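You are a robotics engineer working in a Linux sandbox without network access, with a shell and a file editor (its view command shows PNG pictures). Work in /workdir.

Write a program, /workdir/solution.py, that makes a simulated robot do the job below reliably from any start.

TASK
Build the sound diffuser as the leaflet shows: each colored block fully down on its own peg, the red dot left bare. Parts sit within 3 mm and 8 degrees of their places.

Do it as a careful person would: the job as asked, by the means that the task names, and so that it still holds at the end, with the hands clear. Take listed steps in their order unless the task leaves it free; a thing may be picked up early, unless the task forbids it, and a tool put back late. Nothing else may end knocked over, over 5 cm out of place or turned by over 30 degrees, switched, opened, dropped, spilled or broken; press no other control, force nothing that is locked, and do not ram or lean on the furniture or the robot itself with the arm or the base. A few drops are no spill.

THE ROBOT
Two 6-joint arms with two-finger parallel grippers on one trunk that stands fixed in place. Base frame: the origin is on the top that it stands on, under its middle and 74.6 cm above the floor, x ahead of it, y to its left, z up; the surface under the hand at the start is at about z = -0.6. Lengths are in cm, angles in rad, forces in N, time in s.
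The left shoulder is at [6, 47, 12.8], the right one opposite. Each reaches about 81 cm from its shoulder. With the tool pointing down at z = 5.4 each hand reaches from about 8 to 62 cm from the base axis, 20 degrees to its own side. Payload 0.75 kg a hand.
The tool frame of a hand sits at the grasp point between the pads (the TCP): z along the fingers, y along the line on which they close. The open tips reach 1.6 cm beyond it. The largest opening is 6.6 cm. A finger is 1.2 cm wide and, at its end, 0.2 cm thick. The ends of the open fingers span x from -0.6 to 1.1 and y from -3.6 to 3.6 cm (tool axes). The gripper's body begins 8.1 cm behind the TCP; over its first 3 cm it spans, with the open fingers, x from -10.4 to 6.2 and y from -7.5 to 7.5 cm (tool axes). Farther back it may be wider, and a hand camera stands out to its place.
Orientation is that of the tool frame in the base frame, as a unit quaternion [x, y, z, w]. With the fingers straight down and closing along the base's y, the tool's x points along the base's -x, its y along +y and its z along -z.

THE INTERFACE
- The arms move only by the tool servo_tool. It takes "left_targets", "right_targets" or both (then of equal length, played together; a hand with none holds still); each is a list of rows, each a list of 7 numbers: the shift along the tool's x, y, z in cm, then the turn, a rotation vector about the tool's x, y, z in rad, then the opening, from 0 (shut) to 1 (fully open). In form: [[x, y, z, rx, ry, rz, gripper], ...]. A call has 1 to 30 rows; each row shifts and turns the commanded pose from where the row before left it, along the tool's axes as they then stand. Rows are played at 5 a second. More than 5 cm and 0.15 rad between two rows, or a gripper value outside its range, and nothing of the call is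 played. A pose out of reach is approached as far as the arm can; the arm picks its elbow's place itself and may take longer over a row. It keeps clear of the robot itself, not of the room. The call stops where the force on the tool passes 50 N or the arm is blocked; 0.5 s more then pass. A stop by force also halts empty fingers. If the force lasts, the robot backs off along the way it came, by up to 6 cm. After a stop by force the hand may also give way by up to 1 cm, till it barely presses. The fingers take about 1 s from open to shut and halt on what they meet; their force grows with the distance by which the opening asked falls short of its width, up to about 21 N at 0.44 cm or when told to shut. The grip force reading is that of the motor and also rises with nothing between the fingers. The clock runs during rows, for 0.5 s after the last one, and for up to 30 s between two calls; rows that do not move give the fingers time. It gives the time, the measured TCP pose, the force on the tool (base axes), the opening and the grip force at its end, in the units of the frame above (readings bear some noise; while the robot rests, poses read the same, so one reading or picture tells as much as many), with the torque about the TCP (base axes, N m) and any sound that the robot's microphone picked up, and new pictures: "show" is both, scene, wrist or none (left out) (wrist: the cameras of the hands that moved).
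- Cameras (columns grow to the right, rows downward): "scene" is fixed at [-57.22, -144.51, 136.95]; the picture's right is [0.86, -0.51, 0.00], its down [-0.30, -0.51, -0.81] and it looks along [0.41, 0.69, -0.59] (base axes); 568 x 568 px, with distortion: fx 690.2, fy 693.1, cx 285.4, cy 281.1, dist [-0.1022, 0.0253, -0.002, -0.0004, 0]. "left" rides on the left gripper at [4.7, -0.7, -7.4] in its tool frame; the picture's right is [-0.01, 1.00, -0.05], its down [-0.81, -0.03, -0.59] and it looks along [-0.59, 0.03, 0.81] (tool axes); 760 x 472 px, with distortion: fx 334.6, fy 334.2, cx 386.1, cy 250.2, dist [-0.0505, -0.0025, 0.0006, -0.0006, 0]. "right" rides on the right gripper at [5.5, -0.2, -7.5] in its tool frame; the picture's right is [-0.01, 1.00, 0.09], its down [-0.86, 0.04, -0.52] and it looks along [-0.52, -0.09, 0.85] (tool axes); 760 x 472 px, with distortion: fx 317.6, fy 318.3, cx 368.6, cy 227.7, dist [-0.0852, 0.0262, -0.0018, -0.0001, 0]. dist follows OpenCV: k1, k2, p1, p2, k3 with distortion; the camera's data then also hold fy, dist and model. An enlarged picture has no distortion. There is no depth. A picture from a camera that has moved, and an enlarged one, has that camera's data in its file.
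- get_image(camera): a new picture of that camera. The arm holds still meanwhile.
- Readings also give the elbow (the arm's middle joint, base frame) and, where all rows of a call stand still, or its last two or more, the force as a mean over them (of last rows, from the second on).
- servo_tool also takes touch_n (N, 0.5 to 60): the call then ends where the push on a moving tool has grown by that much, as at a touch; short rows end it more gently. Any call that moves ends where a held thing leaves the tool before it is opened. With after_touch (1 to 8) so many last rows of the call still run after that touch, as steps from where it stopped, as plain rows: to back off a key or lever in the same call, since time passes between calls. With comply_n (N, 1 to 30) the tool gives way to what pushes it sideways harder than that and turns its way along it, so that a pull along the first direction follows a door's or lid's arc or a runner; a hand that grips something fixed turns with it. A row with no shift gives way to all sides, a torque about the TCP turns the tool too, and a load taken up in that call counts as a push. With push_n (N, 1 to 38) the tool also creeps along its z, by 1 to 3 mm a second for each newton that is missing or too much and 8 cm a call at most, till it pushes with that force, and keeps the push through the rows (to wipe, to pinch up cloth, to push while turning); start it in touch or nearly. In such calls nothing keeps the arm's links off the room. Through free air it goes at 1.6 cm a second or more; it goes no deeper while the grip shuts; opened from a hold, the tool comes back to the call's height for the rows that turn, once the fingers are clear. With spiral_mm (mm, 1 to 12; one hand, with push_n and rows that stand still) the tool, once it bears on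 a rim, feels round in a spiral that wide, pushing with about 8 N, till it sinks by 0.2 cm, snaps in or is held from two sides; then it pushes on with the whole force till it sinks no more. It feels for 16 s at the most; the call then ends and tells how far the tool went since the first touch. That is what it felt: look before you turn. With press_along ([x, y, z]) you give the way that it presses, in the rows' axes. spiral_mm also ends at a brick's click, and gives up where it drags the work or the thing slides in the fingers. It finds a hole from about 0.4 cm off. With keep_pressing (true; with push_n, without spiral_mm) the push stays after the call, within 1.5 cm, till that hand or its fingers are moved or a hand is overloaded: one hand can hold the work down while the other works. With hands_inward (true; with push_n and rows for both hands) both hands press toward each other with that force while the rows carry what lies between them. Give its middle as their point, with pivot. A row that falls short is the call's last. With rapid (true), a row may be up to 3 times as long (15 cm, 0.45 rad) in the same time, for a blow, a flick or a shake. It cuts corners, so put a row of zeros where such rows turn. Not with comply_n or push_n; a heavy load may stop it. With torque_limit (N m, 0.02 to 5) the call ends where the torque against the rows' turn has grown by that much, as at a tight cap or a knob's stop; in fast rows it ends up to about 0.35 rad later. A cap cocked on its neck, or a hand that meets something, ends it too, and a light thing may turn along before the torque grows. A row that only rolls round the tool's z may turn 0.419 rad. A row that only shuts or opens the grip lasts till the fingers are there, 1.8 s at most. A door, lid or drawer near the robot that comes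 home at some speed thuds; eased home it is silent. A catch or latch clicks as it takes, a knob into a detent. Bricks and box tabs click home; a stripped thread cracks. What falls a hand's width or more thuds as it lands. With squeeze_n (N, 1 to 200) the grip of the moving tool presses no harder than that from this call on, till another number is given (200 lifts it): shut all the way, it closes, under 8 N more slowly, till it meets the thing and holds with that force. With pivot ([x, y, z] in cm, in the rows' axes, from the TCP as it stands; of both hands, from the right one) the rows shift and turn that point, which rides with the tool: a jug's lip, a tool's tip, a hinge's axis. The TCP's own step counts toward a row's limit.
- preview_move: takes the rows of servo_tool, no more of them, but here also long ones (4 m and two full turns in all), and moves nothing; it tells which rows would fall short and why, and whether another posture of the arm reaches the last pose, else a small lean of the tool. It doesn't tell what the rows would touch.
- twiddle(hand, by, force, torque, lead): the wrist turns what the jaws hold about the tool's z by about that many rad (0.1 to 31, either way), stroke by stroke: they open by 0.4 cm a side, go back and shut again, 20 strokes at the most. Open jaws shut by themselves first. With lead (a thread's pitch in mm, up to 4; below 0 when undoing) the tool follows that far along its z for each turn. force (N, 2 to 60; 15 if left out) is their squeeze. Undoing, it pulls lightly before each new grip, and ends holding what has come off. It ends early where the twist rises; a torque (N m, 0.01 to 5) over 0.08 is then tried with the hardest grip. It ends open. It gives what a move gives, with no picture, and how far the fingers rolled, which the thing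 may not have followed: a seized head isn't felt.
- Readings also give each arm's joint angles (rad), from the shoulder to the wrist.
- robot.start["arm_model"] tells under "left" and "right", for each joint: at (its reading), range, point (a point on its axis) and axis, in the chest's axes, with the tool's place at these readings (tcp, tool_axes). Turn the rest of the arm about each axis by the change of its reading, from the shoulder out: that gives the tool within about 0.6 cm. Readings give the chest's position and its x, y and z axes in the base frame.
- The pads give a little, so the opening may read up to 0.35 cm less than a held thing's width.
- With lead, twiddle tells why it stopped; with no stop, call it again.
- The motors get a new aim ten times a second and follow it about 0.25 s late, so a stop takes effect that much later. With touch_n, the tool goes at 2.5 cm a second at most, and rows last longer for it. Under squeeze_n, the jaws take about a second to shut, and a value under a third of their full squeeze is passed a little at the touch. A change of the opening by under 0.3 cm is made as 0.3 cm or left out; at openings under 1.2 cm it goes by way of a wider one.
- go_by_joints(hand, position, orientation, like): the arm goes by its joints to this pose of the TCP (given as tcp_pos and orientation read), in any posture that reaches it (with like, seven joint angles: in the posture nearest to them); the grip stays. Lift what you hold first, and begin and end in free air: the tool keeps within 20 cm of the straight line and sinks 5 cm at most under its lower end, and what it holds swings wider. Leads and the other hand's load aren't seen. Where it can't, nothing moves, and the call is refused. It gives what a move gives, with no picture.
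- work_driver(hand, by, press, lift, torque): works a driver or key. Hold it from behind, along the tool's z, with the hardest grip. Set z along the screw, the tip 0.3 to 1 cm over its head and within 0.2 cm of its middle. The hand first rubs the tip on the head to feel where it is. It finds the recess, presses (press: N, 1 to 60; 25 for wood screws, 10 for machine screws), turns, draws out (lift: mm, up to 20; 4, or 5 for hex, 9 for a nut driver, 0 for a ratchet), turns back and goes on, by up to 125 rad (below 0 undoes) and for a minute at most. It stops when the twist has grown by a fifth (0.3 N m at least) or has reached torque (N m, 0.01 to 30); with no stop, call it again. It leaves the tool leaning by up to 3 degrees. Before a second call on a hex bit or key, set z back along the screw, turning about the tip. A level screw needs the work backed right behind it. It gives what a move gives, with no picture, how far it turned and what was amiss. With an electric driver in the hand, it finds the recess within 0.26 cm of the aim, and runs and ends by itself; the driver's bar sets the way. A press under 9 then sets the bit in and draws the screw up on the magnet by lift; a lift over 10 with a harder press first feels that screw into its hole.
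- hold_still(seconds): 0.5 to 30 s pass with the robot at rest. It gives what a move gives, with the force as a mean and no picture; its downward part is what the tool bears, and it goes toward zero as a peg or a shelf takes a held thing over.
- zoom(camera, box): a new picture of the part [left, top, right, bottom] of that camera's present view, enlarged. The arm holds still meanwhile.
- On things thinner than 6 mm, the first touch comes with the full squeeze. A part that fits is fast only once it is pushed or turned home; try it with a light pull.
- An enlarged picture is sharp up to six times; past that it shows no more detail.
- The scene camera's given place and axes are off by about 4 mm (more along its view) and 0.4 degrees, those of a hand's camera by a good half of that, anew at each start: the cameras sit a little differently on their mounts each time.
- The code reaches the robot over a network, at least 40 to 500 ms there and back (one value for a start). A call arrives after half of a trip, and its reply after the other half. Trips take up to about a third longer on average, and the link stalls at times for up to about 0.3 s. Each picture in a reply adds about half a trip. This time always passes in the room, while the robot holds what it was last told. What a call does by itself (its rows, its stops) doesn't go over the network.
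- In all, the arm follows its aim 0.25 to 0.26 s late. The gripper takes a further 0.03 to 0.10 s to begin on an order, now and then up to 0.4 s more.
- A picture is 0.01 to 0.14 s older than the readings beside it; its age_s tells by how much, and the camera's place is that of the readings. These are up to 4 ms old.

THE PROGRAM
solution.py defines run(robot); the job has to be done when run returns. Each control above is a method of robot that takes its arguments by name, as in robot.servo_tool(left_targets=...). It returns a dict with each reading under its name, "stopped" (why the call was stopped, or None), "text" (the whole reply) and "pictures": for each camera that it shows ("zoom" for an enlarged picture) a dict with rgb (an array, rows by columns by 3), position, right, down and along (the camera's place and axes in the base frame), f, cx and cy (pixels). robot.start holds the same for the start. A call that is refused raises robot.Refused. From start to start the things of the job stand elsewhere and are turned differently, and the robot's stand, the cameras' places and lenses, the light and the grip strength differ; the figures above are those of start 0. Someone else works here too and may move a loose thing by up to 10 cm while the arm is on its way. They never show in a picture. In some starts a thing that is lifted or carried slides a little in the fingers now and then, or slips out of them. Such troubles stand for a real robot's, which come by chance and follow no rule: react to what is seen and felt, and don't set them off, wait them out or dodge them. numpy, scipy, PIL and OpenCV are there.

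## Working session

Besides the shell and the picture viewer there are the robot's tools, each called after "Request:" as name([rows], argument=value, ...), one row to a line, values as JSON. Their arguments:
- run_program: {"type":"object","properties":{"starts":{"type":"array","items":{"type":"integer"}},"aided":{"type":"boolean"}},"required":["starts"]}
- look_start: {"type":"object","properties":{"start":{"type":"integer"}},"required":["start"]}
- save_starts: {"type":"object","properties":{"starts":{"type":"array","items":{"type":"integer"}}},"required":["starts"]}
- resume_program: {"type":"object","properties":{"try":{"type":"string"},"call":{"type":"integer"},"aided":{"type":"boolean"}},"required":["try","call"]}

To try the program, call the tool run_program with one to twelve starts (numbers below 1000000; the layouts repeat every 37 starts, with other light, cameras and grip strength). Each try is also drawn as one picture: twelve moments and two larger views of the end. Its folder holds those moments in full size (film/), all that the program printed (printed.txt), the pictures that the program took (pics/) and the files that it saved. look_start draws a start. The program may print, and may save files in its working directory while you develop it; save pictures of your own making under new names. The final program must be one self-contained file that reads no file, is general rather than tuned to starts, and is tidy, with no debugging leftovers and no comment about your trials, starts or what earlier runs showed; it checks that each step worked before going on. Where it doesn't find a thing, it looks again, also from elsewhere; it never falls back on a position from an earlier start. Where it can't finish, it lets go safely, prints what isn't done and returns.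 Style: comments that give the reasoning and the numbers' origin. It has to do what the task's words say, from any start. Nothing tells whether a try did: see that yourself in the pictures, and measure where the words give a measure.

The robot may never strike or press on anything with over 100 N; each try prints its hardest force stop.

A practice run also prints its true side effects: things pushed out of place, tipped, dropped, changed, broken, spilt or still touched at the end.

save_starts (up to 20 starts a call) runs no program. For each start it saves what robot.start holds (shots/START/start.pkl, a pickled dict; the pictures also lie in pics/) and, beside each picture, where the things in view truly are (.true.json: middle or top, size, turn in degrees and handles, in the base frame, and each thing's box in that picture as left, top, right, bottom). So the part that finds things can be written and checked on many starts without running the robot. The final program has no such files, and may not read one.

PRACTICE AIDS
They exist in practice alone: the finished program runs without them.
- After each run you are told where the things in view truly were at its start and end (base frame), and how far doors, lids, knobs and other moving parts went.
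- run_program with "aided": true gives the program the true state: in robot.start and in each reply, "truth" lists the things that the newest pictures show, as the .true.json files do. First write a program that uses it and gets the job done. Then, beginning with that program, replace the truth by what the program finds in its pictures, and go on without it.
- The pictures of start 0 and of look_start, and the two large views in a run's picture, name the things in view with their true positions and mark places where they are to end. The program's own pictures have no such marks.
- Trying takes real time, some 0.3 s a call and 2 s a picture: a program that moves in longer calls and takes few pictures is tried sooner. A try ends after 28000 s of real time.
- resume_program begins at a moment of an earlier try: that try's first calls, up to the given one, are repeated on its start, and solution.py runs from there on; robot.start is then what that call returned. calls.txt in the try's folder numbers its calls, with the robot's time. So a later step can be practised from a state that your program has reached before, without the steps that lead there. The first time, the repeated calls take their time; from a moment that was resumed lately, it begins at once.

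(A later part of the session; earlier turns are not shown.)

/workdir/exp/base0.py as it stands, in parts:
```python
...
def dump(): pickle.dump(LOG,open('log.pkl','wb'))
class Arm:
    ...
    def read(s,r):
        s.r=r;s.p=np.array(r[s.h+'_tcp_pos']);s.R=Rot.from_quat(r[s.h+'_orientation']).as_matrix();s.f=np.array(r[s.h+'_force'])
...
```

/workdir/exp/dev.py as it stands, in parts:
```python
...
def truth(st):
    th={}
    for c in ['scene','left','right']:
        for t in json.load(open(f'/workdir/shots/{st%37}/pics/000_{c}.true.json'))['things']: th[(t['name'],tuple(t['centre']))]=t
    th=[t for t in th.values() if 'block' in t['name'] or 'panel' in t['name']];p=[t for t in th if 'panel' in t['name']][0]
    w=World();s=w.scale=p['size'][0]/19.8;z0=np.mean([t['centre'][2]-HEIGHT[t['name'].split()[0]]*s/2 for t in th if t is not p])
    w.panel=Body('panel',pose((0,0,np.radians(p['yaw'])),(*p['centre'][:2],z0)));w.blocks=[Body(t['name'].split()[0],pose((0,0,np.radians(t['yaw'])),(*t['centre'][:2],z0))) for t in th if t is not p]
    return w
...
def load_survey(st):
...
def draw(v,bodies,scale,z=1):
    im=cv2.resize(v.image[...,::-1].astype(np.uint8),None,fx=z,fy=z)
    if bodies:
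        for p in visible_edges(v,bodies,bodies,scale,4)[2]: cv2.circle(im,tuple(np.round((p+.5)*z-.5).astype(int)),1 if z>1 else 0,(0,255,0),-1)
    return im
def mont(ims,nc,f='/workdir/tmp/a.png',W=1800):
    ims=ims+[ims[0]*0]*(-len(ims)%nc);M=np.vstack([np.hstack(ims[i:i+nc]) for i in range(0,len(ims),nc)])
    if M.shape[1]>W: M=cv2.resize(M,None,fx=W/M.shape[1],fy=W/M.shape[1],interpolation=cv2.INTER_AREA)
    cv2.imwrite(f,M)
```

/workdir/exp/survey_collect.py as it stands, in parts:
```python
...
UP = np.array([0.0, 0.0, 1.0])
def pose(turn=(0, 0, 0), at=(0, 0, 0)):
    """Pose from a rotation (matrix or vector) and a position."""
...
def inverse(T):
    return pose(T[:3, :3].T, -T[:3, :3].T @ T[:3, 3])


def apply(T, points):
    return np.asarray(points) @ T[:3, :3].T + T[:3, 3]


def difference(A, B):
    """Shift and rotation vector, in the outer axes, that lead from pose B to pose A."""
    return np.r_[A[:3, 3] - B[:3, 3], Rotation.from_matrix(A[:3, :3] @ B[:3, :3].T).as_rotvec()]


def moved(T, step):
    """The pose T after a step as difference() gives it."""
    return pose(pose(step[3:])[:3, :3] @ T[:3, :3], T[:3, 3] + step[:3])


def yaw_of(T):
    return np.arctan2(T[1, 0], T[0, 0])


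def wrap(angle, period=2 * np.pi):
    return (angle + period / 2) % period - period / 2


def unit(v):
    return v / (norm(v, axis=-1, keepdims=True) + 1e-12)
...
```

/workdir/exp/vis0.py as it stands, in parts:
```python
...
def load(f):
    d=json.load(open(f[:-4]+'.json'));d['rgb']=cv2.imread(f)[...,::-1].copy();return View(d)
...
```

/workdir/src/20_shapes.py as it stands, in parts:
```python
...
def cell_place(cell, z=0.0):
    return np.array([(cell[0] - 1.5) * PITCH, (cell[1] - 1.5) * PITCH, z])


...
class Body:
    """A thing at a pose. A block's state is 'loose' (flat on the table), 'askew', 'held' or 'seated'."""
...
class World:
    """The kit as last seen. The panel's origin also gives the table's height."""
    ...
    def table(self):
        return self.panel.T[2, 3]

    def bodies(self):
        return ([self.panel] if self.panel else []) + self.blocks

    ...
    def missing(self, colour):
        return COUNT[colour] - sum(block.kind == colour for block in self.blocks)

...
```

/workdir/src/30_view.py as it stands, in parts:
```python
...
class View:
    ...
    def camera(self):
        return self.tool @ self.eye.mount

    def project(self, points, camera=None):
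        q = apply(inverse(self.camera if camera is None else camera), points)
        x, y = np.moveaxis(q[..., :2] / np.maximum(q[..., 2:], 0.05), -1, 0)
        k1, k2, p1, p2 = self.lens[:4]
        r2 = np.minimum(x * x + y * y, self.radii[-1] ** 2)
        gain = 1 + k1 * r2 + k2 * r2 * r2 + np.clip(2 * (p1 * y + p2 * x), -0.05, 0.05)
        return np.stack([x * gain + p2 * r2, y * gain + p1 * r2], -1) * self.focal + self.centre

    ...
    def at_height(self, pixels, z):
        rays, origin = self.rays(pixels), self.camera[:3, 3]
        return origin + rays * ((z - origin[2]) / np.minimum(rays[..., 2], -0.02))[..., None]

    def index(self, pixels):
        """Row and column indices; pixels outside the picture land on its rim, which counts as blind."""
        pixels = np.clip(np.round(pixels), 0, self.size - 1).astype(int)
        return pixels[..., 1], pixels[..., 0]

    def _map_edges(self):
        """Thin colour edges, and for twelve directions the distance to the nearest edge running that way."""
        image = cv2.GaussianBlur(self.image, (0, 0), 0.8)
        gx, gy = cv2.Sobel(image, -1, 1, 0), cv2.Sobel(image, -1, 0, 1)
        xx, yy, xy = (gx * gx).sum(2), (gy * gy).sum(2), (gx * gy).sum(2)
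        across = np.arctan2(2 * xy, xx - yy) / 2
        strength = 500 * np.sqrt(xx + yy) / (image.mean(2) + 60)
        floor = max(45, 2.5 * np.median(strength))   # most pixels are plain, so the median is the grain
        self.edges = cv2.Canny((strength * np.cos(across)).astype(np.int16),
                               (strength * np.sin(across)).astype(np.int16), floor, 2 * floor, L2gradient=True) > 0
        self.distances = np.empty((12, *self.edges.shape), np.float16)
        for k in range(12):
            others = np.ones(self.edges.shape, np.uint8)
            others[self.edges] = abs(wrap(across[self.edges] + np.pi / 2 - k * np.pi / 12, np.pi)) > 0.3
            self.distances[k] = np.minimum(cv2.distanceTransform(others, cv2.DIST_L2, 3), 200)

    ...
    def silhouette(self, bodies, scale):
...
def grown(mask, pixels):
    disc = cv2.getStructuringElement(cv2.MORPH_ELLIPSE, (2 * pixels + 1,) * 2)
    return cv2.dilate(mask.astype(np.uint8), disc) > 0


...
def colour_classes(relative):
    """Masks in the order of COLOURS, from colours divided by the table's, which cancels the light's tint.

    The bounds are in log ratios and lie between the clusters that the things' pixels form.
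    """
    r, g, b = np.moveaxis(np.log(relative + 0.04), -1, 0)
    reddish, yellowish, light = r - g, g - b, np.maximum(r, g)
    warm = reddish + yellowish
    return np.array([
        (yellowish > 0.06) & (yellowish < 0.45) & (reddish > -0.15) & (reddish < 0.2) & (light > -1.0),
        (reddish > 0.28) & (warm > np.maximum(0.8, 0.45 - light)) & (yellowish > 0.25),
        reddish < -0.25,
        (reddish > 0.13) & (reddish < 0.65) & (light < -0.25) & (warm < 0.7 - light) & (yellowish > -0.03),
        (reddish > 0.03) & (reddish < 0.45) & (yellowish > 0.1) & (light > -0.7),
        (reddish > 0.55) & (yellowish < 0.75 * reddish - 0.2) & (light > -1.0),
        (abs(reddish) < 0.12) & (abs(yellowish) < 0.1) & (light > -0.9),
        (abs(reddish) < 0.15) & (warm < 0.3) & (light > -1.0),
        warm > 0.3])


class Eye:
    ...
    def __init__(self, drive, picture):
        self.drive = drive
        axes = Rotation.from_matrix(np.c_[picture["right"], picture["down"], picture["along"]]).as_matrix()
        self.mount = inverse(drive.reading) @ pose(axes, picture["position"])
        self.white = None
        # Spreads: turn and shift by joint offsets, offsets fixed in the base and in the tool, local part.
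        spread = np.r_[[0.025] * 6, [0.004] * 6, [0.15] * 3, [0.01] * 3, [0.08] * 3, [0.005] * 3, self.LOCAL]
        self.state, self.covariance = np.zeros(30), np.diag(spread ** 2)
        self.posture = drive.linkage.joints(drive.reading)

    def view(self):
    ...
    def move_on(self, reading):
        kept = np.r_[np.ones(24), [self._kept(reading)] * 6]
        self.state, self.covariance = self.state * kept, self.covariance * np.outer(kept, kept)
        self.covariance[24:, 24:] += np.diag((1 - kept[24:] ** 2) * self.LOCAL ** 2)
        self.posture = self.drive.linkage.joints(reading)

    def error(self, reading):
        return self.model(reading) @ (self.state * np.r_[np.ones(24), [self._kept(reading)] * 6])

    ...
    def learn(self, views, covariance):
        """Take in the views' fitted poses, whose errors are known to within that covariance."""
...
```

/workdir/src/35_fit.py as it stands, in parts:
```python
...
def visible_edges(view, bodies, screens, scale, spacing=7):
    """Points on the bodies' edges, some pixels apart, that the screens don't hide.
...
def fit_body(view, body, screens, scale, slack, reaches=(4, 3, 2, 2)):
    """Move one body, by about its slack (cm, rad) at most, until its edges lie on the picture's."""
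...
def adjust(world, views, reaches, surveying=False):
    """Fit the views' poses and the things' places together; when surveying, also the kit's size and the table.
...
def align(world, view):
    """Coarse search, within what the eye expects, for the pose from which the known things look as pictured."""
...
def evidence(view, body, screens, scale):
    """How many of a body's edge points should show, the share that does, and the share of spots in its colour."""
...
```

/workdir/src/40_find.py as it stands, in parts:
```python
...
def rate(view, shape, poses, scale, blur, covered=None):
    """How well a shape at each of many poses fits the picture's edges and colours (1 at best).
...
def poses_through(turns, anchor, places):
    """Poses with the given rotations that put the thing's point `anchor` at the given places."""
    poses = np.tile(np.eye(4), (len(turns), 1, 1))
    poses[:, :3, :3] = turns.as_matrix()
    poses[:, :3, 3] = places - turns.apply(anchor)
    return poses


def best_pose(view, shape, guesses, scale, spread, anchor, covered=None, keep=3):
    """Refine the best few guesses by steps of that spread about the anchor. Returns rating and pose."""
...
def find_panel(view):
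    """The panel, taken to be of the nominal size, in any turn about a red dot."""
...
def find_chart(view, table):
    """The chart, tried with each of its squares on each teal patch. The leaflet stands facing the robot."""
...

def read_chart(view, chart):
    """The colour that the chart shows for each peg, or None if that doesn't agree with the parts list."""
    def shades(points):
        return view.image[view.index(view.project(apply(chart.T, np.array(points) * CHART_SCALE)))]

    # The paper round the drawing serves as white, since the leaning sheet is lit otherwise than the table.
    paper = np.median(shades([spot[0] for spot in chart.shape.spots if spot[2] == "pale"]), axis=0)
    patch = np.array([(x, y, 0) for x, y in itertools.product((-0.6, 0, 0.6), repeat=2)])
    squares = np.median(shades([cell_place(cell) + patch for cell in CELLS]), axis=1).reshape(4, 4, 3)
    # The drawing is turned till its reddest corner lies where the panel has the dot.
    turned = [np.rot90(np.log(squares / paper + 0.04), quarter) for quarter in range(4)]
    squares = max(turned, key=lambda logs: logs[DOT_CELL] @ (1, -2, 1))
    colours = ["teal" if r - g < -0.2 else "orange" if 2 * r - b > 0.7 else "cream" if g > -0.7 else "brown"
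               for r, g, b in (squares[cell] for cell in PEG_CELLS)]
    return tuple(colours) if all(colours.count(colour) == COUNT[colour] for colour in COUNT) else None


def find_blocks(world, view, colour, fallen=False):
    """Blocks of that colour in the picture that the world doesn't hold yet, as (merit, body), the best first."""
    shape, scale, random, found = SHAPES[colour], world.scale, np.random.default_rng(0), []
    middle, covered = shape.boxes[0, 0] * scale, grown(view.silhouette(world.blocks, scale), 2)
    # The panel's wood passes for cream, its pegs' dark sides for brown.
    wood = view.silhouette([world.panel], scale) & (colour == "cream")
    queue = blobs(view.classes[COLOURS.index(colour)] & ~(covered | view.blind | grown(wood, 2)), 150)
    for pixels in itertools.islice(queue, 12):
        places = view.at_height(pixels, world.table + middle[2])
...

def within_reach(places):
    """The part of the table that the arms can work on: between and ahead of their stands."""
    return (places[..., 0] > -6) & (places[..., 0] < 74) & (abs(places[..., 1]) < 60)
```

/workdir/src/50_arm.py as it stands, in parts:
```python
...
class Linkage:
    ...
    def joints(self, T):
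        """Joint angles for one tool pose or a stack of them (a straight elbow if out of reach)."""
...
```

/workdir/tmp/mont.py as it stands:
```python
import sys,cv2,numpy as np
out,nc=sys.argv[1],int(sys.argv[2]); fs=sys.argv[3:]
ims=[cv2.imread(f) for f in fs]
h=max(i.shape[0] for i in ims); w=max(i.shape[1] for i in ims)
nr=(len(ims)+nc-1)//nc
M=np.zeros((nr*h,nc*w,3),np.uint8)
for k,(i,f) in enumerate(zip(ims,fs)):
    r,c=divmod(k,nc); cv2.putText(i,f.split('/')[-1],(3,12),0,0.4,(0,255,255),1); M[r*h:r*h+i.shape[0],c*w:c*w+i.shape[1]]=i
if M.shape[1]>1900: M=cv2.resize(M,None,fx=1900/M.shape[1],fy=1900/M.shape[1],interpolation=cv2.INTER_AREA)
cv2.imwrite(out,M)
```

```bash
cd /workdir && python3 - <<'E'
p='src/40_find.py';s=open(p).read()
a=s.index('def read_chart');b=s.index('def find_blocks')
s=s[:a]+'''def chart_shades(view, chart):
    """Log colours of the chart's squares against the paper round it, which is lit otherwise than the table."""
    def shades(points):
        return view.image[view.index(view.project(apply(chart.T, np.array(points) * CHART_SCALE)))]

    paper = np.median(shades([spot[0] for spot in chart.shape.spots if spot[2] == "pale"]), axis=0)
    patch = np.array([(x, y, 0) for x, y in itertools.product((-0.5, 0, 0.5), repeat=2)])
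    return np.log(np.median(shades([cell_place(cell) + patch for cell in CELLS]), axis=1).reshape(4, 4, 3) / paper + 0.04)


def read_leaflet(views, table):
    """The colour for each peg and the corners of the leaflet's sheet, or None if the chart wasn't seen clearly."""
    found = sorted(((*find_chart(view, table), view) for view in views), key=lambda item: -item[0])
    found = [(view, chart) for merit, chart, view in found[:5] if merit > max(35, 0.7 * found[0][0])]
    if not found:
        return None
    shades = np.median([chart_shades(view, chart) for view, chart in found], axis=0)
    # The drawing is turned till its reddest corner lies where the panel has the dot.
    shades = max((np.rot90(shades, quarter) for quarter in range(4)), key=lambda logs: logs[DOT_CELL] @ (1, -2, 1))
    plan, rest = {}, PEG_CELLS
    # Teal is the least red, of the others cream is the brightest in blue, and orange is brighter than brown.
    for colour, trait in (("teal", (-1, 1, 0)), ("cream", (0, 0, 1)), ("orange", (1, 0, 0))):
        rest, count = sorted(rest, key=lambda cell: -shades[cell] @ trait), COUNT[colour]
        if (shades[rest[count - 1]] - shades[rest[count]]) @ trait < 0.15:
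            return None
        plan, rest = plan | dict.fromkeys(rest[:count], colour), rest[count:]
    # One picture leaves the sheet's distance open; it follows from its lower edge standing on the table.
    view, chart = found[0]
    corners = apply(chart.T, np.array([(x, y, 0) for y in SHEET[:, 1] for x in SHEET[:, 0]]) * CHART_SCALE)
    origin, foot = view.camera[:3, 3], apply(chart.T, (0, SHEET[0, 1] * CHART_SCALE, 0))
    return plan | dict.fromkeys(rest, "brown"), origin + (corners - origin) * (table - origin[2]) / (foot - origin)[2]


'''+s[b:]
open(p,'w').write(s)
p='src/30_view.py';s=open(p).read()
s=s.replace('''        self.white = None
        # Spreads''','''        self.white, self.posture = None, drive.linkage.joints(drive.reading)
        self.forget()

    def forget(self):
        # Spreads''').replace('''np.diag(spread ** 2)
        self.posture = drive.linkage.joints(drive.reading)
''','''np.diag(spread ** 2)
''')
open(p,'w').write(s)
E
cat > src/45_survey.py <<'E'
# ---------------------------------------------------------------- mapping the table

TABLE_GUESS = -0.45    # the robot stands up to 1 cm above the work; refined with the kit's size


def anchor_on_panel(world, view, panel):
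    """Set a view's pose from the panel as found in it. The first such view also founds the world."""
    seen = inverse(view.camera) @ panel.T
    if world.panel is None:
        view.tool = moved(view.tool, np.r_[0, 0, 0, np.cross(panel.T[:3, 2], UP)])
        world.scale = (view.camera[2, 3] - TABLE_GUESS) / (view.camera - view.camera @ seen)[2, 3]
    seen[:3, 3] *= world.scale
    if world.panel is None:
        T = view.camera @ seen
        world.panel = Body("panel", pose(yaw_of(T) * UP, T[:3, 3]))
    view.tool = world.panel.T @ inverse(view.eye.mount @ seen)


def support(world, views, block):
    """Edge points by which the views speak for a block, less those by which they speak against it."""
    votes = []
    for view in views:
        count, share, coloured = evidence(view, block, world.bodies(), world.scale)
        votes.append(count * ((share - 0.5) if not coloured < 0.6 else -0.5))
    return sum(votes)


def add_blocks(world, view, views):
    """Add the blocks newly found in one view, unless the other views deny them."""
    for colour in reversed(HEIGHT):
        for _, block in find_blocks(world, view, colour):
            if has_room(world, block) and support(world, views, block) > 5:
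                world.blocks.append(block)


def has_room(world, block):
    middle = block.middle(world.scale)
    beside = abs(apply(inverse(world.panel.T), middle)[:2]).max() > (PANEL / 2 + 1.5) * world.scale
    return beside and all(norm((middle - other.middle(world.scale))[:2]) > 0.9 * BLOCK * world.scale
                          for other in world.blocks if other is not block and other.state != "held")


def map_table(views):
    """The world that the views show, or None without a panel. The eyes learn their pose errors from it."""
    world, eyes, anchors = World(), list(dict.fromkeys(view.eye for view in views)), []
    for eye in eyes:
        eye.forget()
        anchors.append(max(((*find_panel(view), view) for view in views if view.eye is eye), key=lambda item: item[0]))
    placed = []
    for merit, panel, view in sorted(anchors, key=lambda item: -item[0]):
        if merit > 30:
            anchor_on_panel(world, view, panel)
            view.eye.learn(*adjust(world, [view], (3, 2))[view.eye])
            placed.append(view)
    if not placed:
        return None
    for view in placed:
        add_blocks(world, view, placed)
    # Each further view is tied to what is known by then, the one that shows most of it first.
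    while waiting := [view for view in views if view not in placed]:
        for view in waiting:
            view.tool = moved(view.reading, view.eye.error(view.reading))
        view = max(waiting, key=lambda v: len(visible_edges(v, world.bodies(), [], world.scale, spacing=12)[0]))
        locate(world, view)
        placed.append(view)
        add_blocks(world, view, placed)
    for eye in eyes:
        eye.forget()
    adjust(world, views, (4, 3, 3), surveying=True)
    world.blocks = [block for block in world.blocks if support(world, views, block) > 8]
    for view in views:
        if any(world.missing(colour) > 0 for colour in COUNT):
            add_blocks(world, view, views)
    world.blocks.sort(key=lambda block: -support(world, views, block))
    world.blocks = [block for colour in COUNT for block in [b for b in world.blocks if b.kind == colour][:COUNT[colour]]]
    for eye, fitted in adjust(world, views, (3, 2, 2), surveying=True).items():
        eye.learn(*fitted)
    return world


def locate(world, view):
    """Find the pose that a view was taken from by the known things in it."""
    view.eye.move_on(view.reading)
    align(world, view)
    view.eye.learn(*adjust(world, [view], (4, 3, 2))[view.eye])
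E
cat > tmp/t3.py <<'E'
exec(open('exp/dev.py').read())
for st in map(int,sys.argv[1:]):
    V=load_survey(st);W=truth(st)
    t=time.time();w=map_table(V);t=time.time()-t
    print(st,'t',round(t),'scale',round(w.scale,3),round(W.scale,3),'panel',difference(w.panel.T,W.panel.T)[[0,1,2,5]],'n',len(w.blocks),len(W.blocks))
    A=W.panel.T@inverse(w.panel.T);o=[]
    for b in W.blocks:
        c=min([c for c in w.blocks if c.kind==b.kind],key=lambda c:norm((c.T-b.T)[:2,3]),default=None)
        if c: o.append('%s%.1f/%.0f(%d)'%(b.kind[0],norm((c.T-b.T)[:2,3]),np.degrees(wrap(yaw_of(c.T)-yaw_of(b.T),np.pi/2)),support(w,V,c)))
    print('   ',*o)
    sh=[]
    for v in V:
        e=np.array([evidence(v,b,w.bodies(),w.scale)[:2] for b in w.bodies()]);sh.append('%d:%.2f'%(e[:,0].sum(),e[:,0]@e[:,1]/max(1,e[:,0].sum())))
    print('   ',*sh)
    r=read_leaflet(V,w.table);print('   ',r and (''.join(r[0][c][0].upper() for c in PEG_CELLS),r[1].round(0).tolist()))
    mont([draw(v,w.bodies(),w.scale) for v in V],4,f='tmp/s%d.png'%st,W=2400)
E
cat > tmp/par.sh <<'E'
#!/bin/bash
# usage: par.sh script "args1" "args2"
export OMP_NUM_THREADS=1 OPENBLAS_NUM_THREADS=1; cd /workdir
python3 $1 $2 > tmp/o1 2>&1 &  python3 $1 $3 > tmp/o2 2>&1; wait; cat tmp/o1 tmp/o2
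E
chmod +x tmp/par.sh; tmp/par.sh tmp/t3.py "1 4 5 6 8" "9 17 18 21 33"
```

```text
1 t 15 scale 0.93 0.939 panel [-0.22  0.29  0.09 -0.  ] n 15 15
    c0.3/-0(77) c0.5/0(65) c0.5/-0(84) c0.3/0(46) o0.5/-0(186) o0.5/-0(96) o0.4/-0(169) o0.4/-1(142) t0.4/-1(146) t0.3/1(120) t0.4/0(111) t0.3/-1(121) b0.5/0(203) b0.5/0(126) b0.4/-0(144)
    460:0.95 377:0.94 265:0.94 352:0.91 508:0.95 447:0.91 458:0.92 466:0.94 451:0.94 318:0.91 321:0.94 450:0.88 324:0.89 313:0.99 551:0.93 460:0.95 397:0.97
    ('CBOTTOBCOTCBCTO', [[56.0, 30.0, -1.0], [54.0, -14.0, -1.0], [72.0, 29.0, 27.0], [70.0, -15.0, 27.0]])
4 t 19 scale 1.007 1.005 panel [-0.02 -0.18 -0.41  0.01] n 15 15
    c0.2/0(59) c0.3/0(37) c0.3/-0(50) c0.2/0(84) o0.1/-0(71) o0.4/-0(76) o0.4/1(147) o0.3/-0(60) t0.2/-0(142) t0.4/0(124) t0.2/-0(107) t0.0/1(77) b0.2/0(88) b0.4/-1(104) b0.3/0(141)
    204:0.93 251:0.92 119:0.80 201:0.82 539:0.87 472:0.90 606:0.88 480:0.84 295:0.85 361:0.97 354:0.95 296:0.91 346:0.89 388:0.92 501:0.90 397:0.93 289:0.98
    ('CBOTTOBCOTCBCTO', [[49.0, 36.0, -1.0], [54.0, -9.0, -1.0], [66.0, 38.0, 27.0], [70.0, -8.0, 27.0]])
5 t 18 scale 0.993 0.995 panel [ 0.34 -0.18 -0.11  0.  ] n 14 15
    c0.3/-0(71) c9.9/25(74) c0.4/-0(74) c0.4/0(87) o0.4/1(90) o0.3/0(120) o0.4/-0(162) o0.4/1(124) t0.4/0(147) t0.5/-0(120) t0.4/-0(153) t0.3/-0(67) b0.4/0(103) b0.4/1(130) b0.5/0(126)
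    117:0.98 261:0.90 348:0.90 229:0.89 514:0.89 324:0.94 541:0.89 453:0.87 151:0.95 342:0.93 473:0.93 346:0.93 424:0.88 464:0.92 502:0.92 520:0.92 442:0.95
    ('CBOTTOBCOTCBCTO', [[50.0, 32.0, -1.0], [55.0, -9.0, -1.0], [64.0, 34.0, 25.0], [69.0, -7.0, 25.0]])
6 t 26 scale 0.966 0.97 panel [-0.11  0.17 -0.04  0.  ] n 11 15
    o0.1/0(123) o0.3/0(46) o0.2/0(134) o0.2/-1(78) t0.2/0(98) t0.2/1(113) t0.2/-0(129) t0.2/1(84) b0.2/1(103) b0.2/0(67) b0.2/-0(223)
    151:0.83 311:0.89 166:0.92 382:0.96 477:0.93 457:0.91 382:0.90 472:0.63 332:0.80 410:0.90 339:0.97 406:0.92 276:0.88 319:0.97 561:0.84 394:0.95 366:0.80
    ('CBOTTOBCOTCBCTO', [[47.0, 28.0, -1.0], [51.0, -13.0, -1.0], [62.0, 30.0, 25.0], [66.0, -12.0, 25.0]])
8 t 25 scale 1.059 1.061 panel [-0.07 -0.07 -0.14  0.01] n 12 15
    c10.1/-3(50) c37.2/-26(50) c33.8/-14(50) c0.0/1(50) o0.0/0(130) o0.1/-0(88) o0.1/1(132) o0.0/0(89) t0.1/0(131) t0.1/-0(118) t0.0/1(182) t0.0/-0(104) b0.0/0(136) b0.0/-0(120) b0.1/0(97)
    349:0.93 251:0.92 231:0.93 80:0.86 453:0.94 238:0.96 517:0.94 365:0.89 297:0.89 377:0.94 298:0.96 384:0.89 206:0.83 282:0.91 603:0.89 423:0.93 367:0.95
    ('CBOTTOBCOTCBCTO', [[59.0, 25.0, -1.0], [55.0, -17.0, -1.0], [74.0, 24.0, 26.0], [70.0, -19.0, 26.0]])
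9 t 19 scale 1.072 1.076 panel [-0.17  0.14 -0.19 -0.  ] n 15 15
    c0.3/-0(52) c0.1/-0(6) c0.2/0(96) c0.3/-0(81) o0.3/-0(116) o0.2/-0(67) o0.2/-0(78) o0.3/0(75) t0.2/-0(235) t0.2/0(148) t0.2/-0(118) t0.2/0(102) b0.2/0(121) b0.2/1(123) b0.2/1(168)
    41:0.98 211:0.80 396:0.87 498:0.88 633:0.93 631:0.89 464:0.92 492:0.91 155:0.92 348:0.96 519:0.90 308:0.93 386:0.91 467:0.94 592:0.92 578:0.97 309:0.98
    ('CBOTTOBCOTCBCTO', [[45.0, 31.0, -1.0], [45.0, -10.0, -1.0], [60.0, 31.0, 24.0], [59.0, -10.0, 24.0]])
17 t 23 scale 1.062 1.066 panel [-0.11  0.12 -0.13 -0.01] n 12 15
    c7.5/20(25) c40.4/-2(25) c24.3/-28(25) c0.3/-0(25) o0.0/0(67) o0.1/-1(82) o0.2/-0(164) o0.2/0(59) t0.2/0(100) t0.2/-0(109) t0.1/0(111) t0.2/-0(142) b0.1/0(130) b0.2/0(54) b0.2/0(165)
    385:0.89 443:0.66 302:0.92 284:0.83 640:0.88 439:0.90 556:0.46 493:0.81 423:0.85 331:0.74 279:0.94 337:0.92 353:0.87 320:0.93 594:0.92 335:0.79 364:0.71
    ('CBOTTOBCOTCBCTO', [[51.0, 39.0, -1.0], [52.0, -7.0, -0.0], [68.0, 40.0, 28.0], [68.0, -6.0, 28.0]])
18 t 25 scale 0.925 0.924 panel [-0.16  0.1  -0.2  -0.01] n 11 15
    o0.3/-0(189) o0.3/0(94) o0.3/-0(171) o0.2/-0(127) t0.3/-1(111) t0.2/1(123) t0.3/-0(161) t0.3/-0(115) b0.3/-0(130) b0.2/0(94) b0.3/-0(102)
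    404:0.92 253:0.92 212:0.96 198:0.90 423:0.92 311:0.96 421:0.88 373:0.92 360:0.87 303:0.96 276:0.96 325:0.96 291:0.91 260:0.92 529:0.95 355:0.96 363:0.98
    ('CBOTTOBCOTCBCTO', [[51.0, 35.0, -0.0], [55.0, -7.0, -0.0], [66.0, 37.0, 27.0], [71.0, -6.0, 26.0]])
21 t 22 scale 1.046 1.051 panel [ 0.15 -0.11 -0.17 -0.  ] n 13 15
    c11.8/21(76) c0.1/-0(-10) c19.1/38(-10) c0.2/0(76) o0.2/-1(135) o0.1/-1(109) o0.2/-0(138) o0.3/0(111) t0.3/0(185) t0.3/-1(81) t0.2/-1(174) t0.3/0(65) b0.3/-0(142) b0.3/-1(99) b0.3/0(152)
    511:0.94 385:0.93 300:0.93 254:0.92 540:0.91 447:0.90 482:0.94 401:0.94 427:0.93 352:0.92 342:0.96 375:0.94 331:0.91 346:0.91 636:0.91 421:0.96 340:0.98
    ('CBOTTOBCOTCBCTO', [[58.0, 28.0, -1.0], [54.0, -13.0, -1.0], [73.0, 27.0, 25.0], [69.0, -14.0, 25.0]])
33 t 24 scale 1.041 1.045 panel [ 0.12 -0.11 -0.07 -0.01] n 12 15
    c0.1/-0(20) c24.0/42(20) c35.0/35(20) c19.2/20(20) o0.1/0(103) o0.1/-0(117) o0.1/0(92) o0.1/0(32) t0.2/-0(208) t0.2/0(172) t0.2/0(146) t0.2/1(281) b0.2/0(171) b0.3/0(191) b0.1/1(226)
    517:0.96 501:0.94 286:0.84 222:0.94 595:0.88 400:0.95 640:0.93 503:0.94 521:0.91 262:0.96 247:0.94 331:0.94 317:0.93 298:0.95 498:0.90 368:0.94 342:0.94
    ('CBOTTOBCOTCBCTO', [[59.0, 40.0, 0.0], [55.0, -6.0, -0.0], [75.0, 39.0, 29.0], [71.0, -7.0, 28.0]])
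```

```bash
cd /workdir && cat >> exp/dev.py <<'E'
def mapped(st):
    """views with fitted poses and the true world brought into the fitted frame"""
    import os
    V=load_survey(st);f=f'/workdir/tmp/map{st}.pkl'
    if not os.path.exists(f):
        w=map_table(V);W=truth(st);A=w.panel.T@inverse(W.panel.T)
        for b in W.blocks:
            T=inverse(W.panel.T)@b.T;T[:3,3]*=w.scale/W.scale;T=w.panel.T@T
            if not any(norm((c.T-T)[:2,3])<2 for c in w.blocks): w.blocks.append(Body(b.kind,T))
        for v in V: v.eye.forget()
        adjust(w,V,(4,3,2),True)
        pickle.dump((w.scale,[(b.kind,b.T) for b in w.bodies()],[v.tool for v in V]),open(f,'wb'))
    s,B,T=pickle.load(open(f,'rb'));w=World();w.scale=s;B=[Body(*b) for b in B];w.panel,w.blocks=B[0],B[1:]
    for v,t in zip(V,T): v.tool=t
    return w,V
E
cat > tmp/t4.py <<'E'
exec(open('exp/dev.py').read())
for st in map(int,sys.argv[1:]):
    w,V=mapped(st);ims=[]
    for own in (V[:9],V[9:]):
        px=[];crops=[];tb=[]
        for v in own:
            rel=np.log(cv2.GaussianBlur(v.image,(0,0),1.)/v.eye.white+.04)
            allm=grown(v.silhouette(w.bodies(),w.scale),4)
            for b in w.blocks:
                if b.kind!='cream': continue
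                sil=v.silhouette([b],w.scale)
                m=~grown(~sil,3)&~v.blind&~grown(v.silhouette([c for c in w.blocks if c is not b],w.scale),3)
                if m.sum()>400:
                    px.append(rel[m]);tb.append(rel[grown(sil,20)&~allm&~v.blind]);c=np.argwhere(m).mean(0).astype(int)
                    im=np.pad(v.image[...,::-1].astype(np.uint8),((60,60),(60,60),(0,0)))[c[0]:c[0]+120,c[1]:c[1]+120]
                    k=np.pad(v.classes[0],60)[c[0]:c[0]+120,c[1]:c[1]+120]
                    crops.append(np.vstack([im,np.repeat(k[...,None]*255,3,2).astype(np.uint8)]))
        ims+=(crops[::max(1,len(crops)//3)]+[np.zeros((240,120,3),np.uint8)]*3)[:3]
        if px:
            f=lambda p:[np.percentile(q,[5,50,95]).round(2).tolist() for q in (p[:,0]-p[:,1],p[:,1]-p[:,2],p[:,:2].max(1))]
            print(st,own[0].eye.white.round(),f(np.vstack(px)),'T',f(np.vstack(tb)))
    cv2.imwrite(f'tmp/c{st}.png',np.hstack(ims))
E
tmp/par.sh tmp/t4.py "1 4 5 6 8" "9 17 18 21 33"; python3 tmp/mont.py tmp/a.png 2 tmp/c{1,4,5,6,8,9,17,18,21,33}.png
```

```text
1 [234. 199. 192.] [[-0.16, -0.08, 0.11], [0.07, 0.15, 0.25], [-0.32, 0.19, 0.27]] T [[-0.05, -0.01, 0.01], [-0.04, -0.02, 0.01], [-0.18, 0.04, 0.17]]
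1 [145. 145. 133.] [[0.02, 0.05, 0.1], [0.1, 0.16, 0.22], [-0.28, 0.24, 0.36]] T [[-0.03, -0.0, 0.03], [-0.05, -0.01, 0.03], [-0.31, -0.02, 0.13]]
4 [164. 141. 128.] [[-0.03, 0.01, 0.07], [0.05, 0.11, 0.19], [-0.48, 0.08, 0.21]] T [[-0.03, -0.01, 0.03], [-0.05, -0.02, 0.03], [-0.18, 0.09, 0.26]]
4 [181. 174. 152.] [[-0.01, 0.02, 0.06], [0.06, 0.11, 0.2], [-0.4, 0.01, 0.17]] T [[-0.03, -0.01, 0.01], [-0.05, -0.02, 0.01], [-0.16, 0.02, 0.17]]
5 [166. 161. 152.] [[-0.03, 0.05, 0.12], [0.02, 0.12, 0.19], [-0.14, 0.34, 0.48]] T [[-0.04, -0.01, 0.04], [-0.04, 0.0, 0.07], [-0.17, 0.1, 0.25]]
5 [168. 152. 147.] [[0.0, 0.04, 0.11], [0.05, 0.08, 0.18], [-0.18, 0.32, 0.42]] T [[-0.03, 0.0, 0.02], [-0.05, -0.01, 0.03], [-0.2, -0.01, 0.12]]
6 [189. 189. 162.] [[-0.03, -0.0, 0.06], [-0.1, 0.03, 0.09], [-0.32, 0.25, 0.33]] T [[-0.04, -0.01, 0.02], [-0.11, -0.03, 0.08], [0.02, 0.25, 0.33]]
6 [209. 190. 154.] [[-0.0, 0.02, 0.06], [0.0, 0.04, 0.09], [-0.37, 0.08, 0.23]] T [[-0.03, 0.0, 0.02], [-0.08, -0.0, 0.07], [-0.21, -0.01, 0.14]]
8 [224. 199. 188.] [[-0.06, -0.03, 0.05], [-0.01, 0.05, 0.17], [-0.42, 0.1, 0.21]] T [[-0.06, -0.02, 0.02], [-0.05, -0.03, 0.01], [-0.18, 0.07, 0.19]]
8 [211. 205. 171.] [[-0.03, -0.0, 0.06], [0.07, 0.12, 0.24], [-0.33, 0.05, 0.13]] T [[-0.02, 0.0, 0.02], [-0.05, -0.01, 0.02], [-0.25, -0.03, 0.08]]
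9 [160. 149. 138.] [[-0.07, 0.0, 0.06], [0.04, 0.11, 0.18], [-0.26, 0.41, 0.54]] T [[-0.05, -0.0, 0.04], [-0.04, 0.0, 0.04], [-0.25, 0.11, 0.24]]
9 [164. 155. 140.] [[-0.03, -0.01, 0.04], [0.06, 0.08, 0.14], [-0.27, 0.28, 0.41]] T [[-0.07, -0.0, 0.02], [-0.05, -0.02, 0.01], [-0.51, -0.06, 0.05]]
17 [226. 194. 162.] [[-0.15, -0.05, 0.02], [0.03, 0.1, 0.17], [-0.35, 0.18, 0.3]] T [[-0.06, -0.01, 0.03], [-0.04, 0.0, 0.05], [-0.38, 0.05, 0.21]]
17 [201. 193. 153.] [[-0.04, -0.02, 0.02], [0.07, 0.09, 0.16], [-0.33, 0.07, 0.2]] T [[-0.02, 0.0, 0.03], [-0.03, 0.0, 0.03], [-1.34, -0.02, 0.07]]
18 [188. 180. 144.] [[-0.06, -0.03, 0.12], [-0.06, 0.01, 0.13], [-0.27, 0.24, 0.36]] T [[-0.05, -0.02, 0.02], [-0.09, -0.04, 0.06], [-0.13, 0.1, 0.24]]
18 [227. 215. 183.] [[-0.05, -0.0, 0.09], [-0.09, 0.02, 0.13], [-0.34, 0.15, 0.2]] T [[-0.02, 0.01, 0.03], [-0.08, -0.03, 0.03], [-0.22, -0.01, 0.09]]
21 [152. 154. 134.] [[-0.0, 0.03, 0.06], [0.04, 0.06, 0.09], [-0.39, 0.12, 0.28]] T [[-0.03, -0.01, 0.01], [-0.03, -0.01, 0.02], [-0.34, 0.04, 0.23]]
21 [156. 147. 130.] [[0.02, 0.04, 0.1], [0.06, 0.09, 0.15], [-0.33, 0.07, 0.25]] T [[-0.03, -0.0, 0.02], [-0.04, 0.0, 0.03], [-1.12, -0.05, 0.14]]
33 [182. 179. 167.] [[-0.02, 0.02, 0.06], [0.02, 0.06, 0.09], [-0.4, 0.06, 0.32]] T [[-0.03, -0.01, 0.02], [-0.04, -0.01, 0.03], [-0.71, -0.01, 0.23]]
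33 [188. 183. 170.] [[0.0, 0.02, 0.08], [0.04, 0.07, 0.16], [-0.4, 0.08, 0.18]] T [[-0.03, -0.01, 0.01], [-0.04, -0.01, 0.01], [-1.49, -0.02, 0.11]]
```

View /workdir/tmp/a.png

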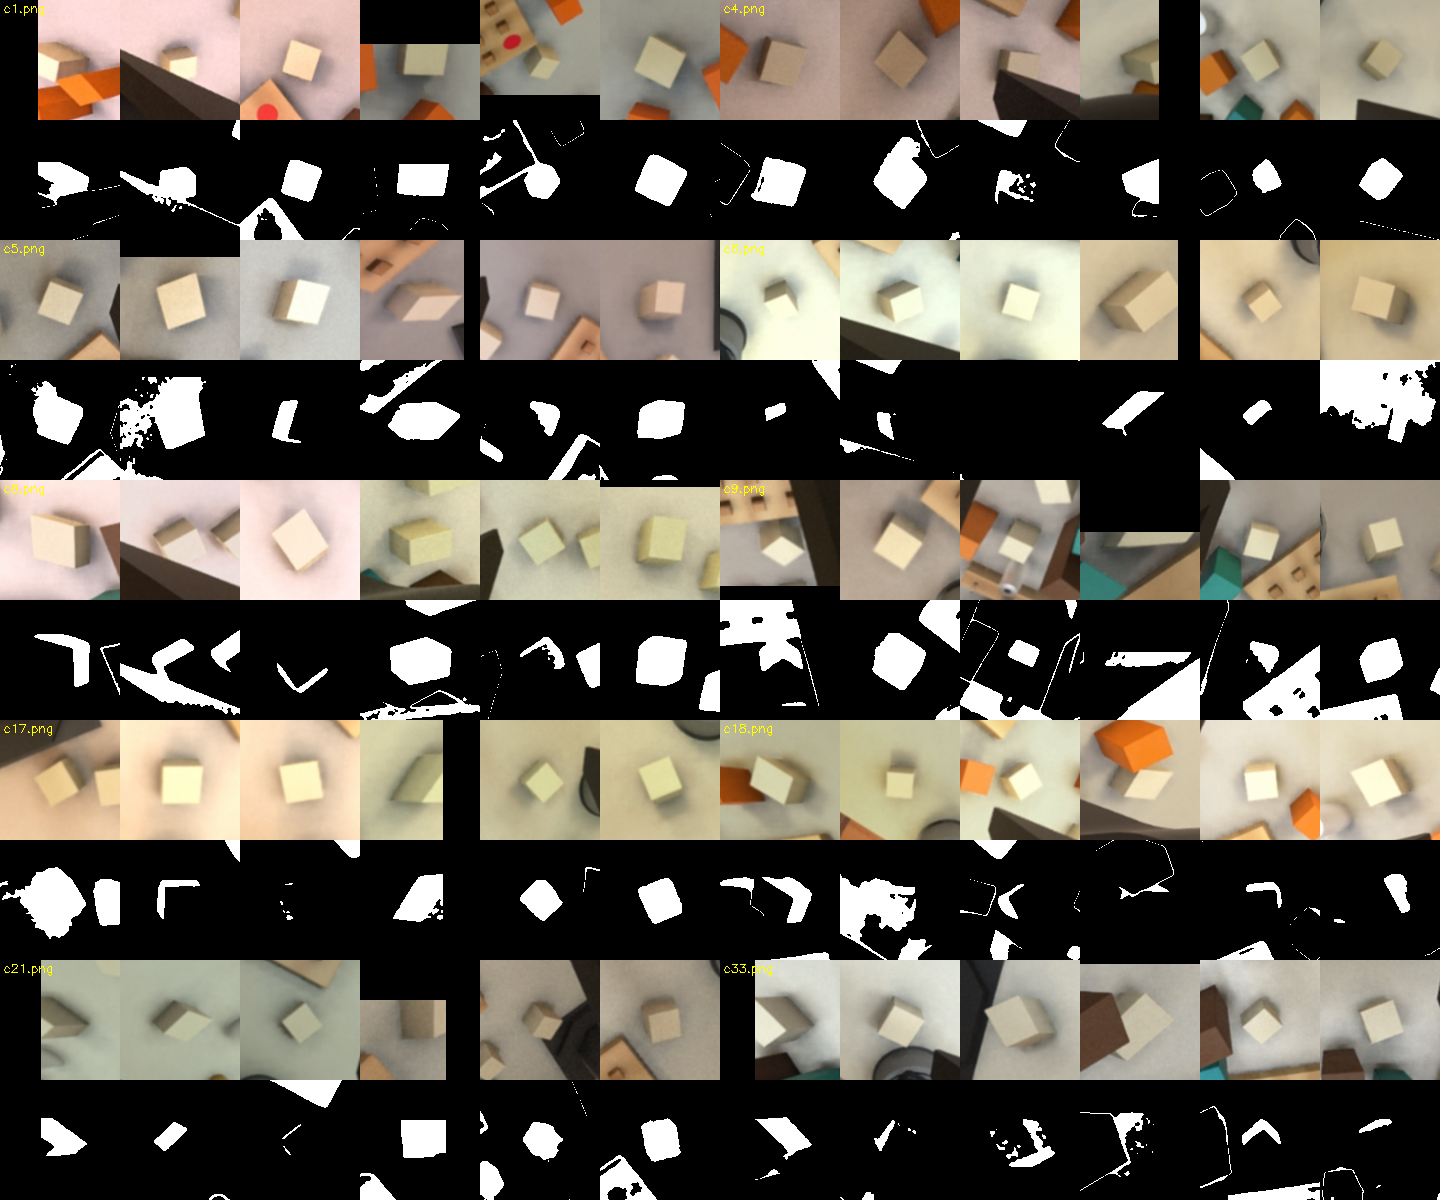

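```bash
cd /workdir && python3 - <<'E'
p='src/30_view.py';s=open(p).read()
s=s.replace("(yellowish > 0.06) & (yellowish < 0.45) & (reddish > -0.15) & (reddish < 0.2) & (light > -1.0),","(yellowish > -0.15) & (yellowish < 0.4) & (abs(reddish) < 0.22) & (light > -0.8),")
s=s.replace('''        self.distances = np.empty(''','''        self.edge_angles = (across + np.pi / 2).astype(np.float16)
        self.distances = np.empty(''')
s=s.replace("abs(wrap(across[self.edges] + np.pi / 2 - k * np.pi / 12, np.pi))","abs(wrap(self.edge_angles[self.edges] - k * np.pi / 12, np.pi))")
s=s.replace("""lie between the clusters that the things' pixels form.
""","""lie between the clusters that the things' pixels form.
    Cream is too like the table to be told from it by colour alone.
""")
open(p,'w').write(s)
p='src/40_find.py';s=open(p).read()
a=s.index('def find_blocks');b=s.index('def within_reach')
s=s[:a]+'''def block_guesses(world, view, colour, seeds, lying):
    """Poses of a block on the table that put the middle of one of its upper edges on a seed pixel's edge."""
    width, height = BLOCK * world.scale, (BLOCK if lying else HEIGHT[colour]) * world.scale
    pixels, angles = np.argwhere(seeds)[::2, ::-1], view.edge_angles[seeds][::2]
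    places = view.at_height(pixels, world.table + height)
    runs = unit(view.at_height(pixels + np.c_[np.cos(angles), np.sin(angles)], world.table + height) - places)
    places, runs = np.vstack([places, places]), np.vstack([runs, -runs])
    middles = places + np.cross(UP, runs) * width / 2 - UP * height / 2
    near = within_reach(middles) & (norm(middles[:, :2] - view.camera[:2, 3], axis=1) < 40)
    if not near.any():
        return np.zeros((0, 4, 4))
    angles = np.c_[np.arctan2(runs[near, 1], runs[near, 0]), np.full(near.sum(), lying * np.pi / 2)]
    return poses_through(Rotation.from_euler("ZY", angles), SHAPES[colour].boxes[0, 0] * world.scale, middles[near])


def find_blocks(world, view, colour, lying=False):
    """Blocks of that colour in the picture that the world doesn't hold yet, as (merit, body), the best first."""
    shape, scale, found = SHAPES[colour], world.scale, []
    covered = grown(view.silhouette(world.blocks, scale), 2)
    seeds = view.edges & grown(~grown(~view.classes[COLOURS.index(colour)], 2), 5) & ~covered & ~view.blind
    if colour == "cream":        # the panel's wood may pass for cream
        seeds &= ~view.silhouette([world.panel], scale)
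    guesses = block_guesses(world, view, colour, seeds, lying)
    ratings = rate(view, shape, guesses, scale, 2.5, covered) if len(guesses) else np.zeros(1)
    for _ in range(7):
        if ratings.max() < 0.62:
            break
        guess = guesses[ratings.argmax()]
        ratings[norm(guesses[:, :3, 3] - guess[:3, 3], axis=1) < 2.5] = 0
        rating, T = best_pose(view, shape, guess[None], scale, (0.15, 0.15, 0, 0, 0, 0.06), shape.boxes[0, 0] * scale, covered)
        body, screens = Body(colour, T, "askew" if lying else "loose"), world.bodies() + [other for _, other in found]
        fit_body(view, body, screens, scale, SLACK["loose"] * (5, 5, 1, 1, 1, 5), (3, 2, 2))
        count, share, coloured = evidence(view, body, screens, scale)
        if rating > 0.62 and count >= 14 and share > 0.65 and coloured > 0.7:
            found.append((rating, body))
    return sorted(found, key=lambda item: -item[0])


'''+s[b:]
open(p,'w').write(s)
s=open('tmp/t3.py').read()
s=s.replace("    r=read_leaflet","    #r=read_leaflet").replace("    print('   ',*sh)","    print('   ',*[f'{i}={x}' for i,x in enumerate(sh) if float(x[-4:])<.8])")
open('tmp/t3.py','w').write(s)
E
tmp/par.sh tmp/t3.py "1 4 5 6 8" "9 17 18 21 33"
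```

```text
1 t 9 scale 0.93 0.939 panel [-0.22  0.29  0.09 -0.  ] n 15 15
    c0.3/-0(78) c0.5/0(65) c0.5/-0(104) c0.3/0(46) o0.5/-0(186) o0.5/-0(96) o0.4/-0(168) o0.4/-1(142) t0.4/-1(146) t0.3/1(120) t0.4/0(111) t0.3/-1(121) b0.5/0(203) b0.5/0(126) b0.4/-0(144)
   
4 t 12 scale 1.007 1.005 panel [-0.04 -0.18 -0.4   0.01] n 15 15
    c0.2/0(59) c0.3/0(62) c0.3/-0(64) c0.2/1(81) o0.1/-0(70) o0.4/-0(76) o0.3/1(147) o0.3/-0(58) t0.2/-0(143) t0.4/0(125) t0.2/-0(104) t0.1/0(77) b0.2/0(87) b0.4/-1(101) b0.3/0(139)
    2=119:0.79
5 t 9 scale 0.993 0.995 panel [ 0.34 -0.17 -0.12  0.  ] n 15 15
    c0.3/-0(73) c0.4/1(109) c0.4/-0(75) c0.4/0(87) o0.3/1(90) o0.3/-0(120) o0.4/-0(162) o0.4/1(124) t0.4/0(147) t0.5/-0(120) t0.4/-0(153) t0.3/-0(68) b0.4/0(103) b0.4/1(130) b0.5/0(126)
   
6 t 13 scale 0.965 0.97 panel [-0.16  0.17  0.01  0.  ] n 15 15
    c0.0/-0(104) c0.1/-0(30) c0.1/0(62) c0.1/1(59) o0.1/0(138) o0.2/0(65) o0.2/1(157) o0.2/-0(95) t0.3/0(98) t0.2/1(112) t0.3/-0(129) t0.2/1(131) b0.3/1(140) b0.3/0(115) b0.2/-0(221)
    8=333:0.77 16=366:0.61
8 t 12 scale 1.06 1.061 panel [-0.07 -0.07 -0.15  0.01] n 15 15
    c0.1/-0(102) c0.0/-1(55) c0.1/-0(54) c0.1/1(110) o0.1/0(131) o0.1/-0(80) o0.1/1(130) o0.0/0(91) t0.1/0(131) t0.1/-0(119) t0.0/1(182) t0.0/-0(105) b0.0/0(136) b0.0/-0(120) b0.1/0(96)
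    12=281:0.78
9 t 11 scale 1.072 1.076 panel [-0.17  0.14 -0.19 -0.  ] n 15 15
    c0.3/-0(53) c0.1/0(56) c0.2/0(116) c0.3/-0(80) o0.3/-0(118) o0.2/-0(67) o0.2/-0(78) o0.3/0(75) t0.2/-0(237) t0.2/0(147) t0.2/-0(118) t0.2/0(102) b0.2/0(121) b0.2/1(123) b0.2/1(167)
   
17 t 17 scale 1.058 1.066 panel [ 1.88 -0.71 -0.19  0.03] n 0 15
   
    0=241:0.22 2=113:0.27 3=69:0.57 4=137:0.14 5=122:0.25 6=193:0.53 7=273:0.50 8=247:0.53 9=164:0.70 10=104:0.72 11=89:0.71 12=175:0.55 13=69:0.48 14=189:0.70 15=145:0.76
18 t 12 scale 0.925 0.924 panel [-0.17  0.1  -0.23 -0.01] n 15 15
    c0.3/0(102) c0.4/-1(67) c0.3/0(112) c0.4/-0(42) o0.3/-0(189) o0.3/0(94) o0.3/-0(172) o0.2/-0(127) t0.3/-0(111) t0.2/1(123) t0.3/-0(161) t0.3/-0(115) b0.3/-0(131) b0.2/0(94) b0.3/-0(104)
   
21 t 12 scale 1.046 1.051 panel [ 0.13 -0.11 -0.17 -0.  ] n 15 15
    c0.2/0(72) c0.1/-0(81) c0.1/-0(125) c0.2/0(75) o0.2/-1(136) o0.1/-1(109) o0.2/-0(138) o0.3/0(112) t0.3/0(185) t0.3/-1(82) t0.2/-1(173) t0.3/0(65) b0.3/-0(143) b0.3/-1(101) b0.3/0(153)
   
33 t 12 scale 1.041 1.045 panel [ 0.12 -0.11 -0.09 -0.01] n 15 15
    c0.1/-0(90) c0.1/0(84) c0.2/-0(124) c0.1/0(70) o0.1/0(104) o0.2/-0(118) o0.1/0(92) o0.1/0(32) t0.2/-0(208) t0.2/0(173) t0.2/0(146) t0.2/0(281) b0.2/0(170) b0.3/0(191) b0.1/1(227)
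   
```

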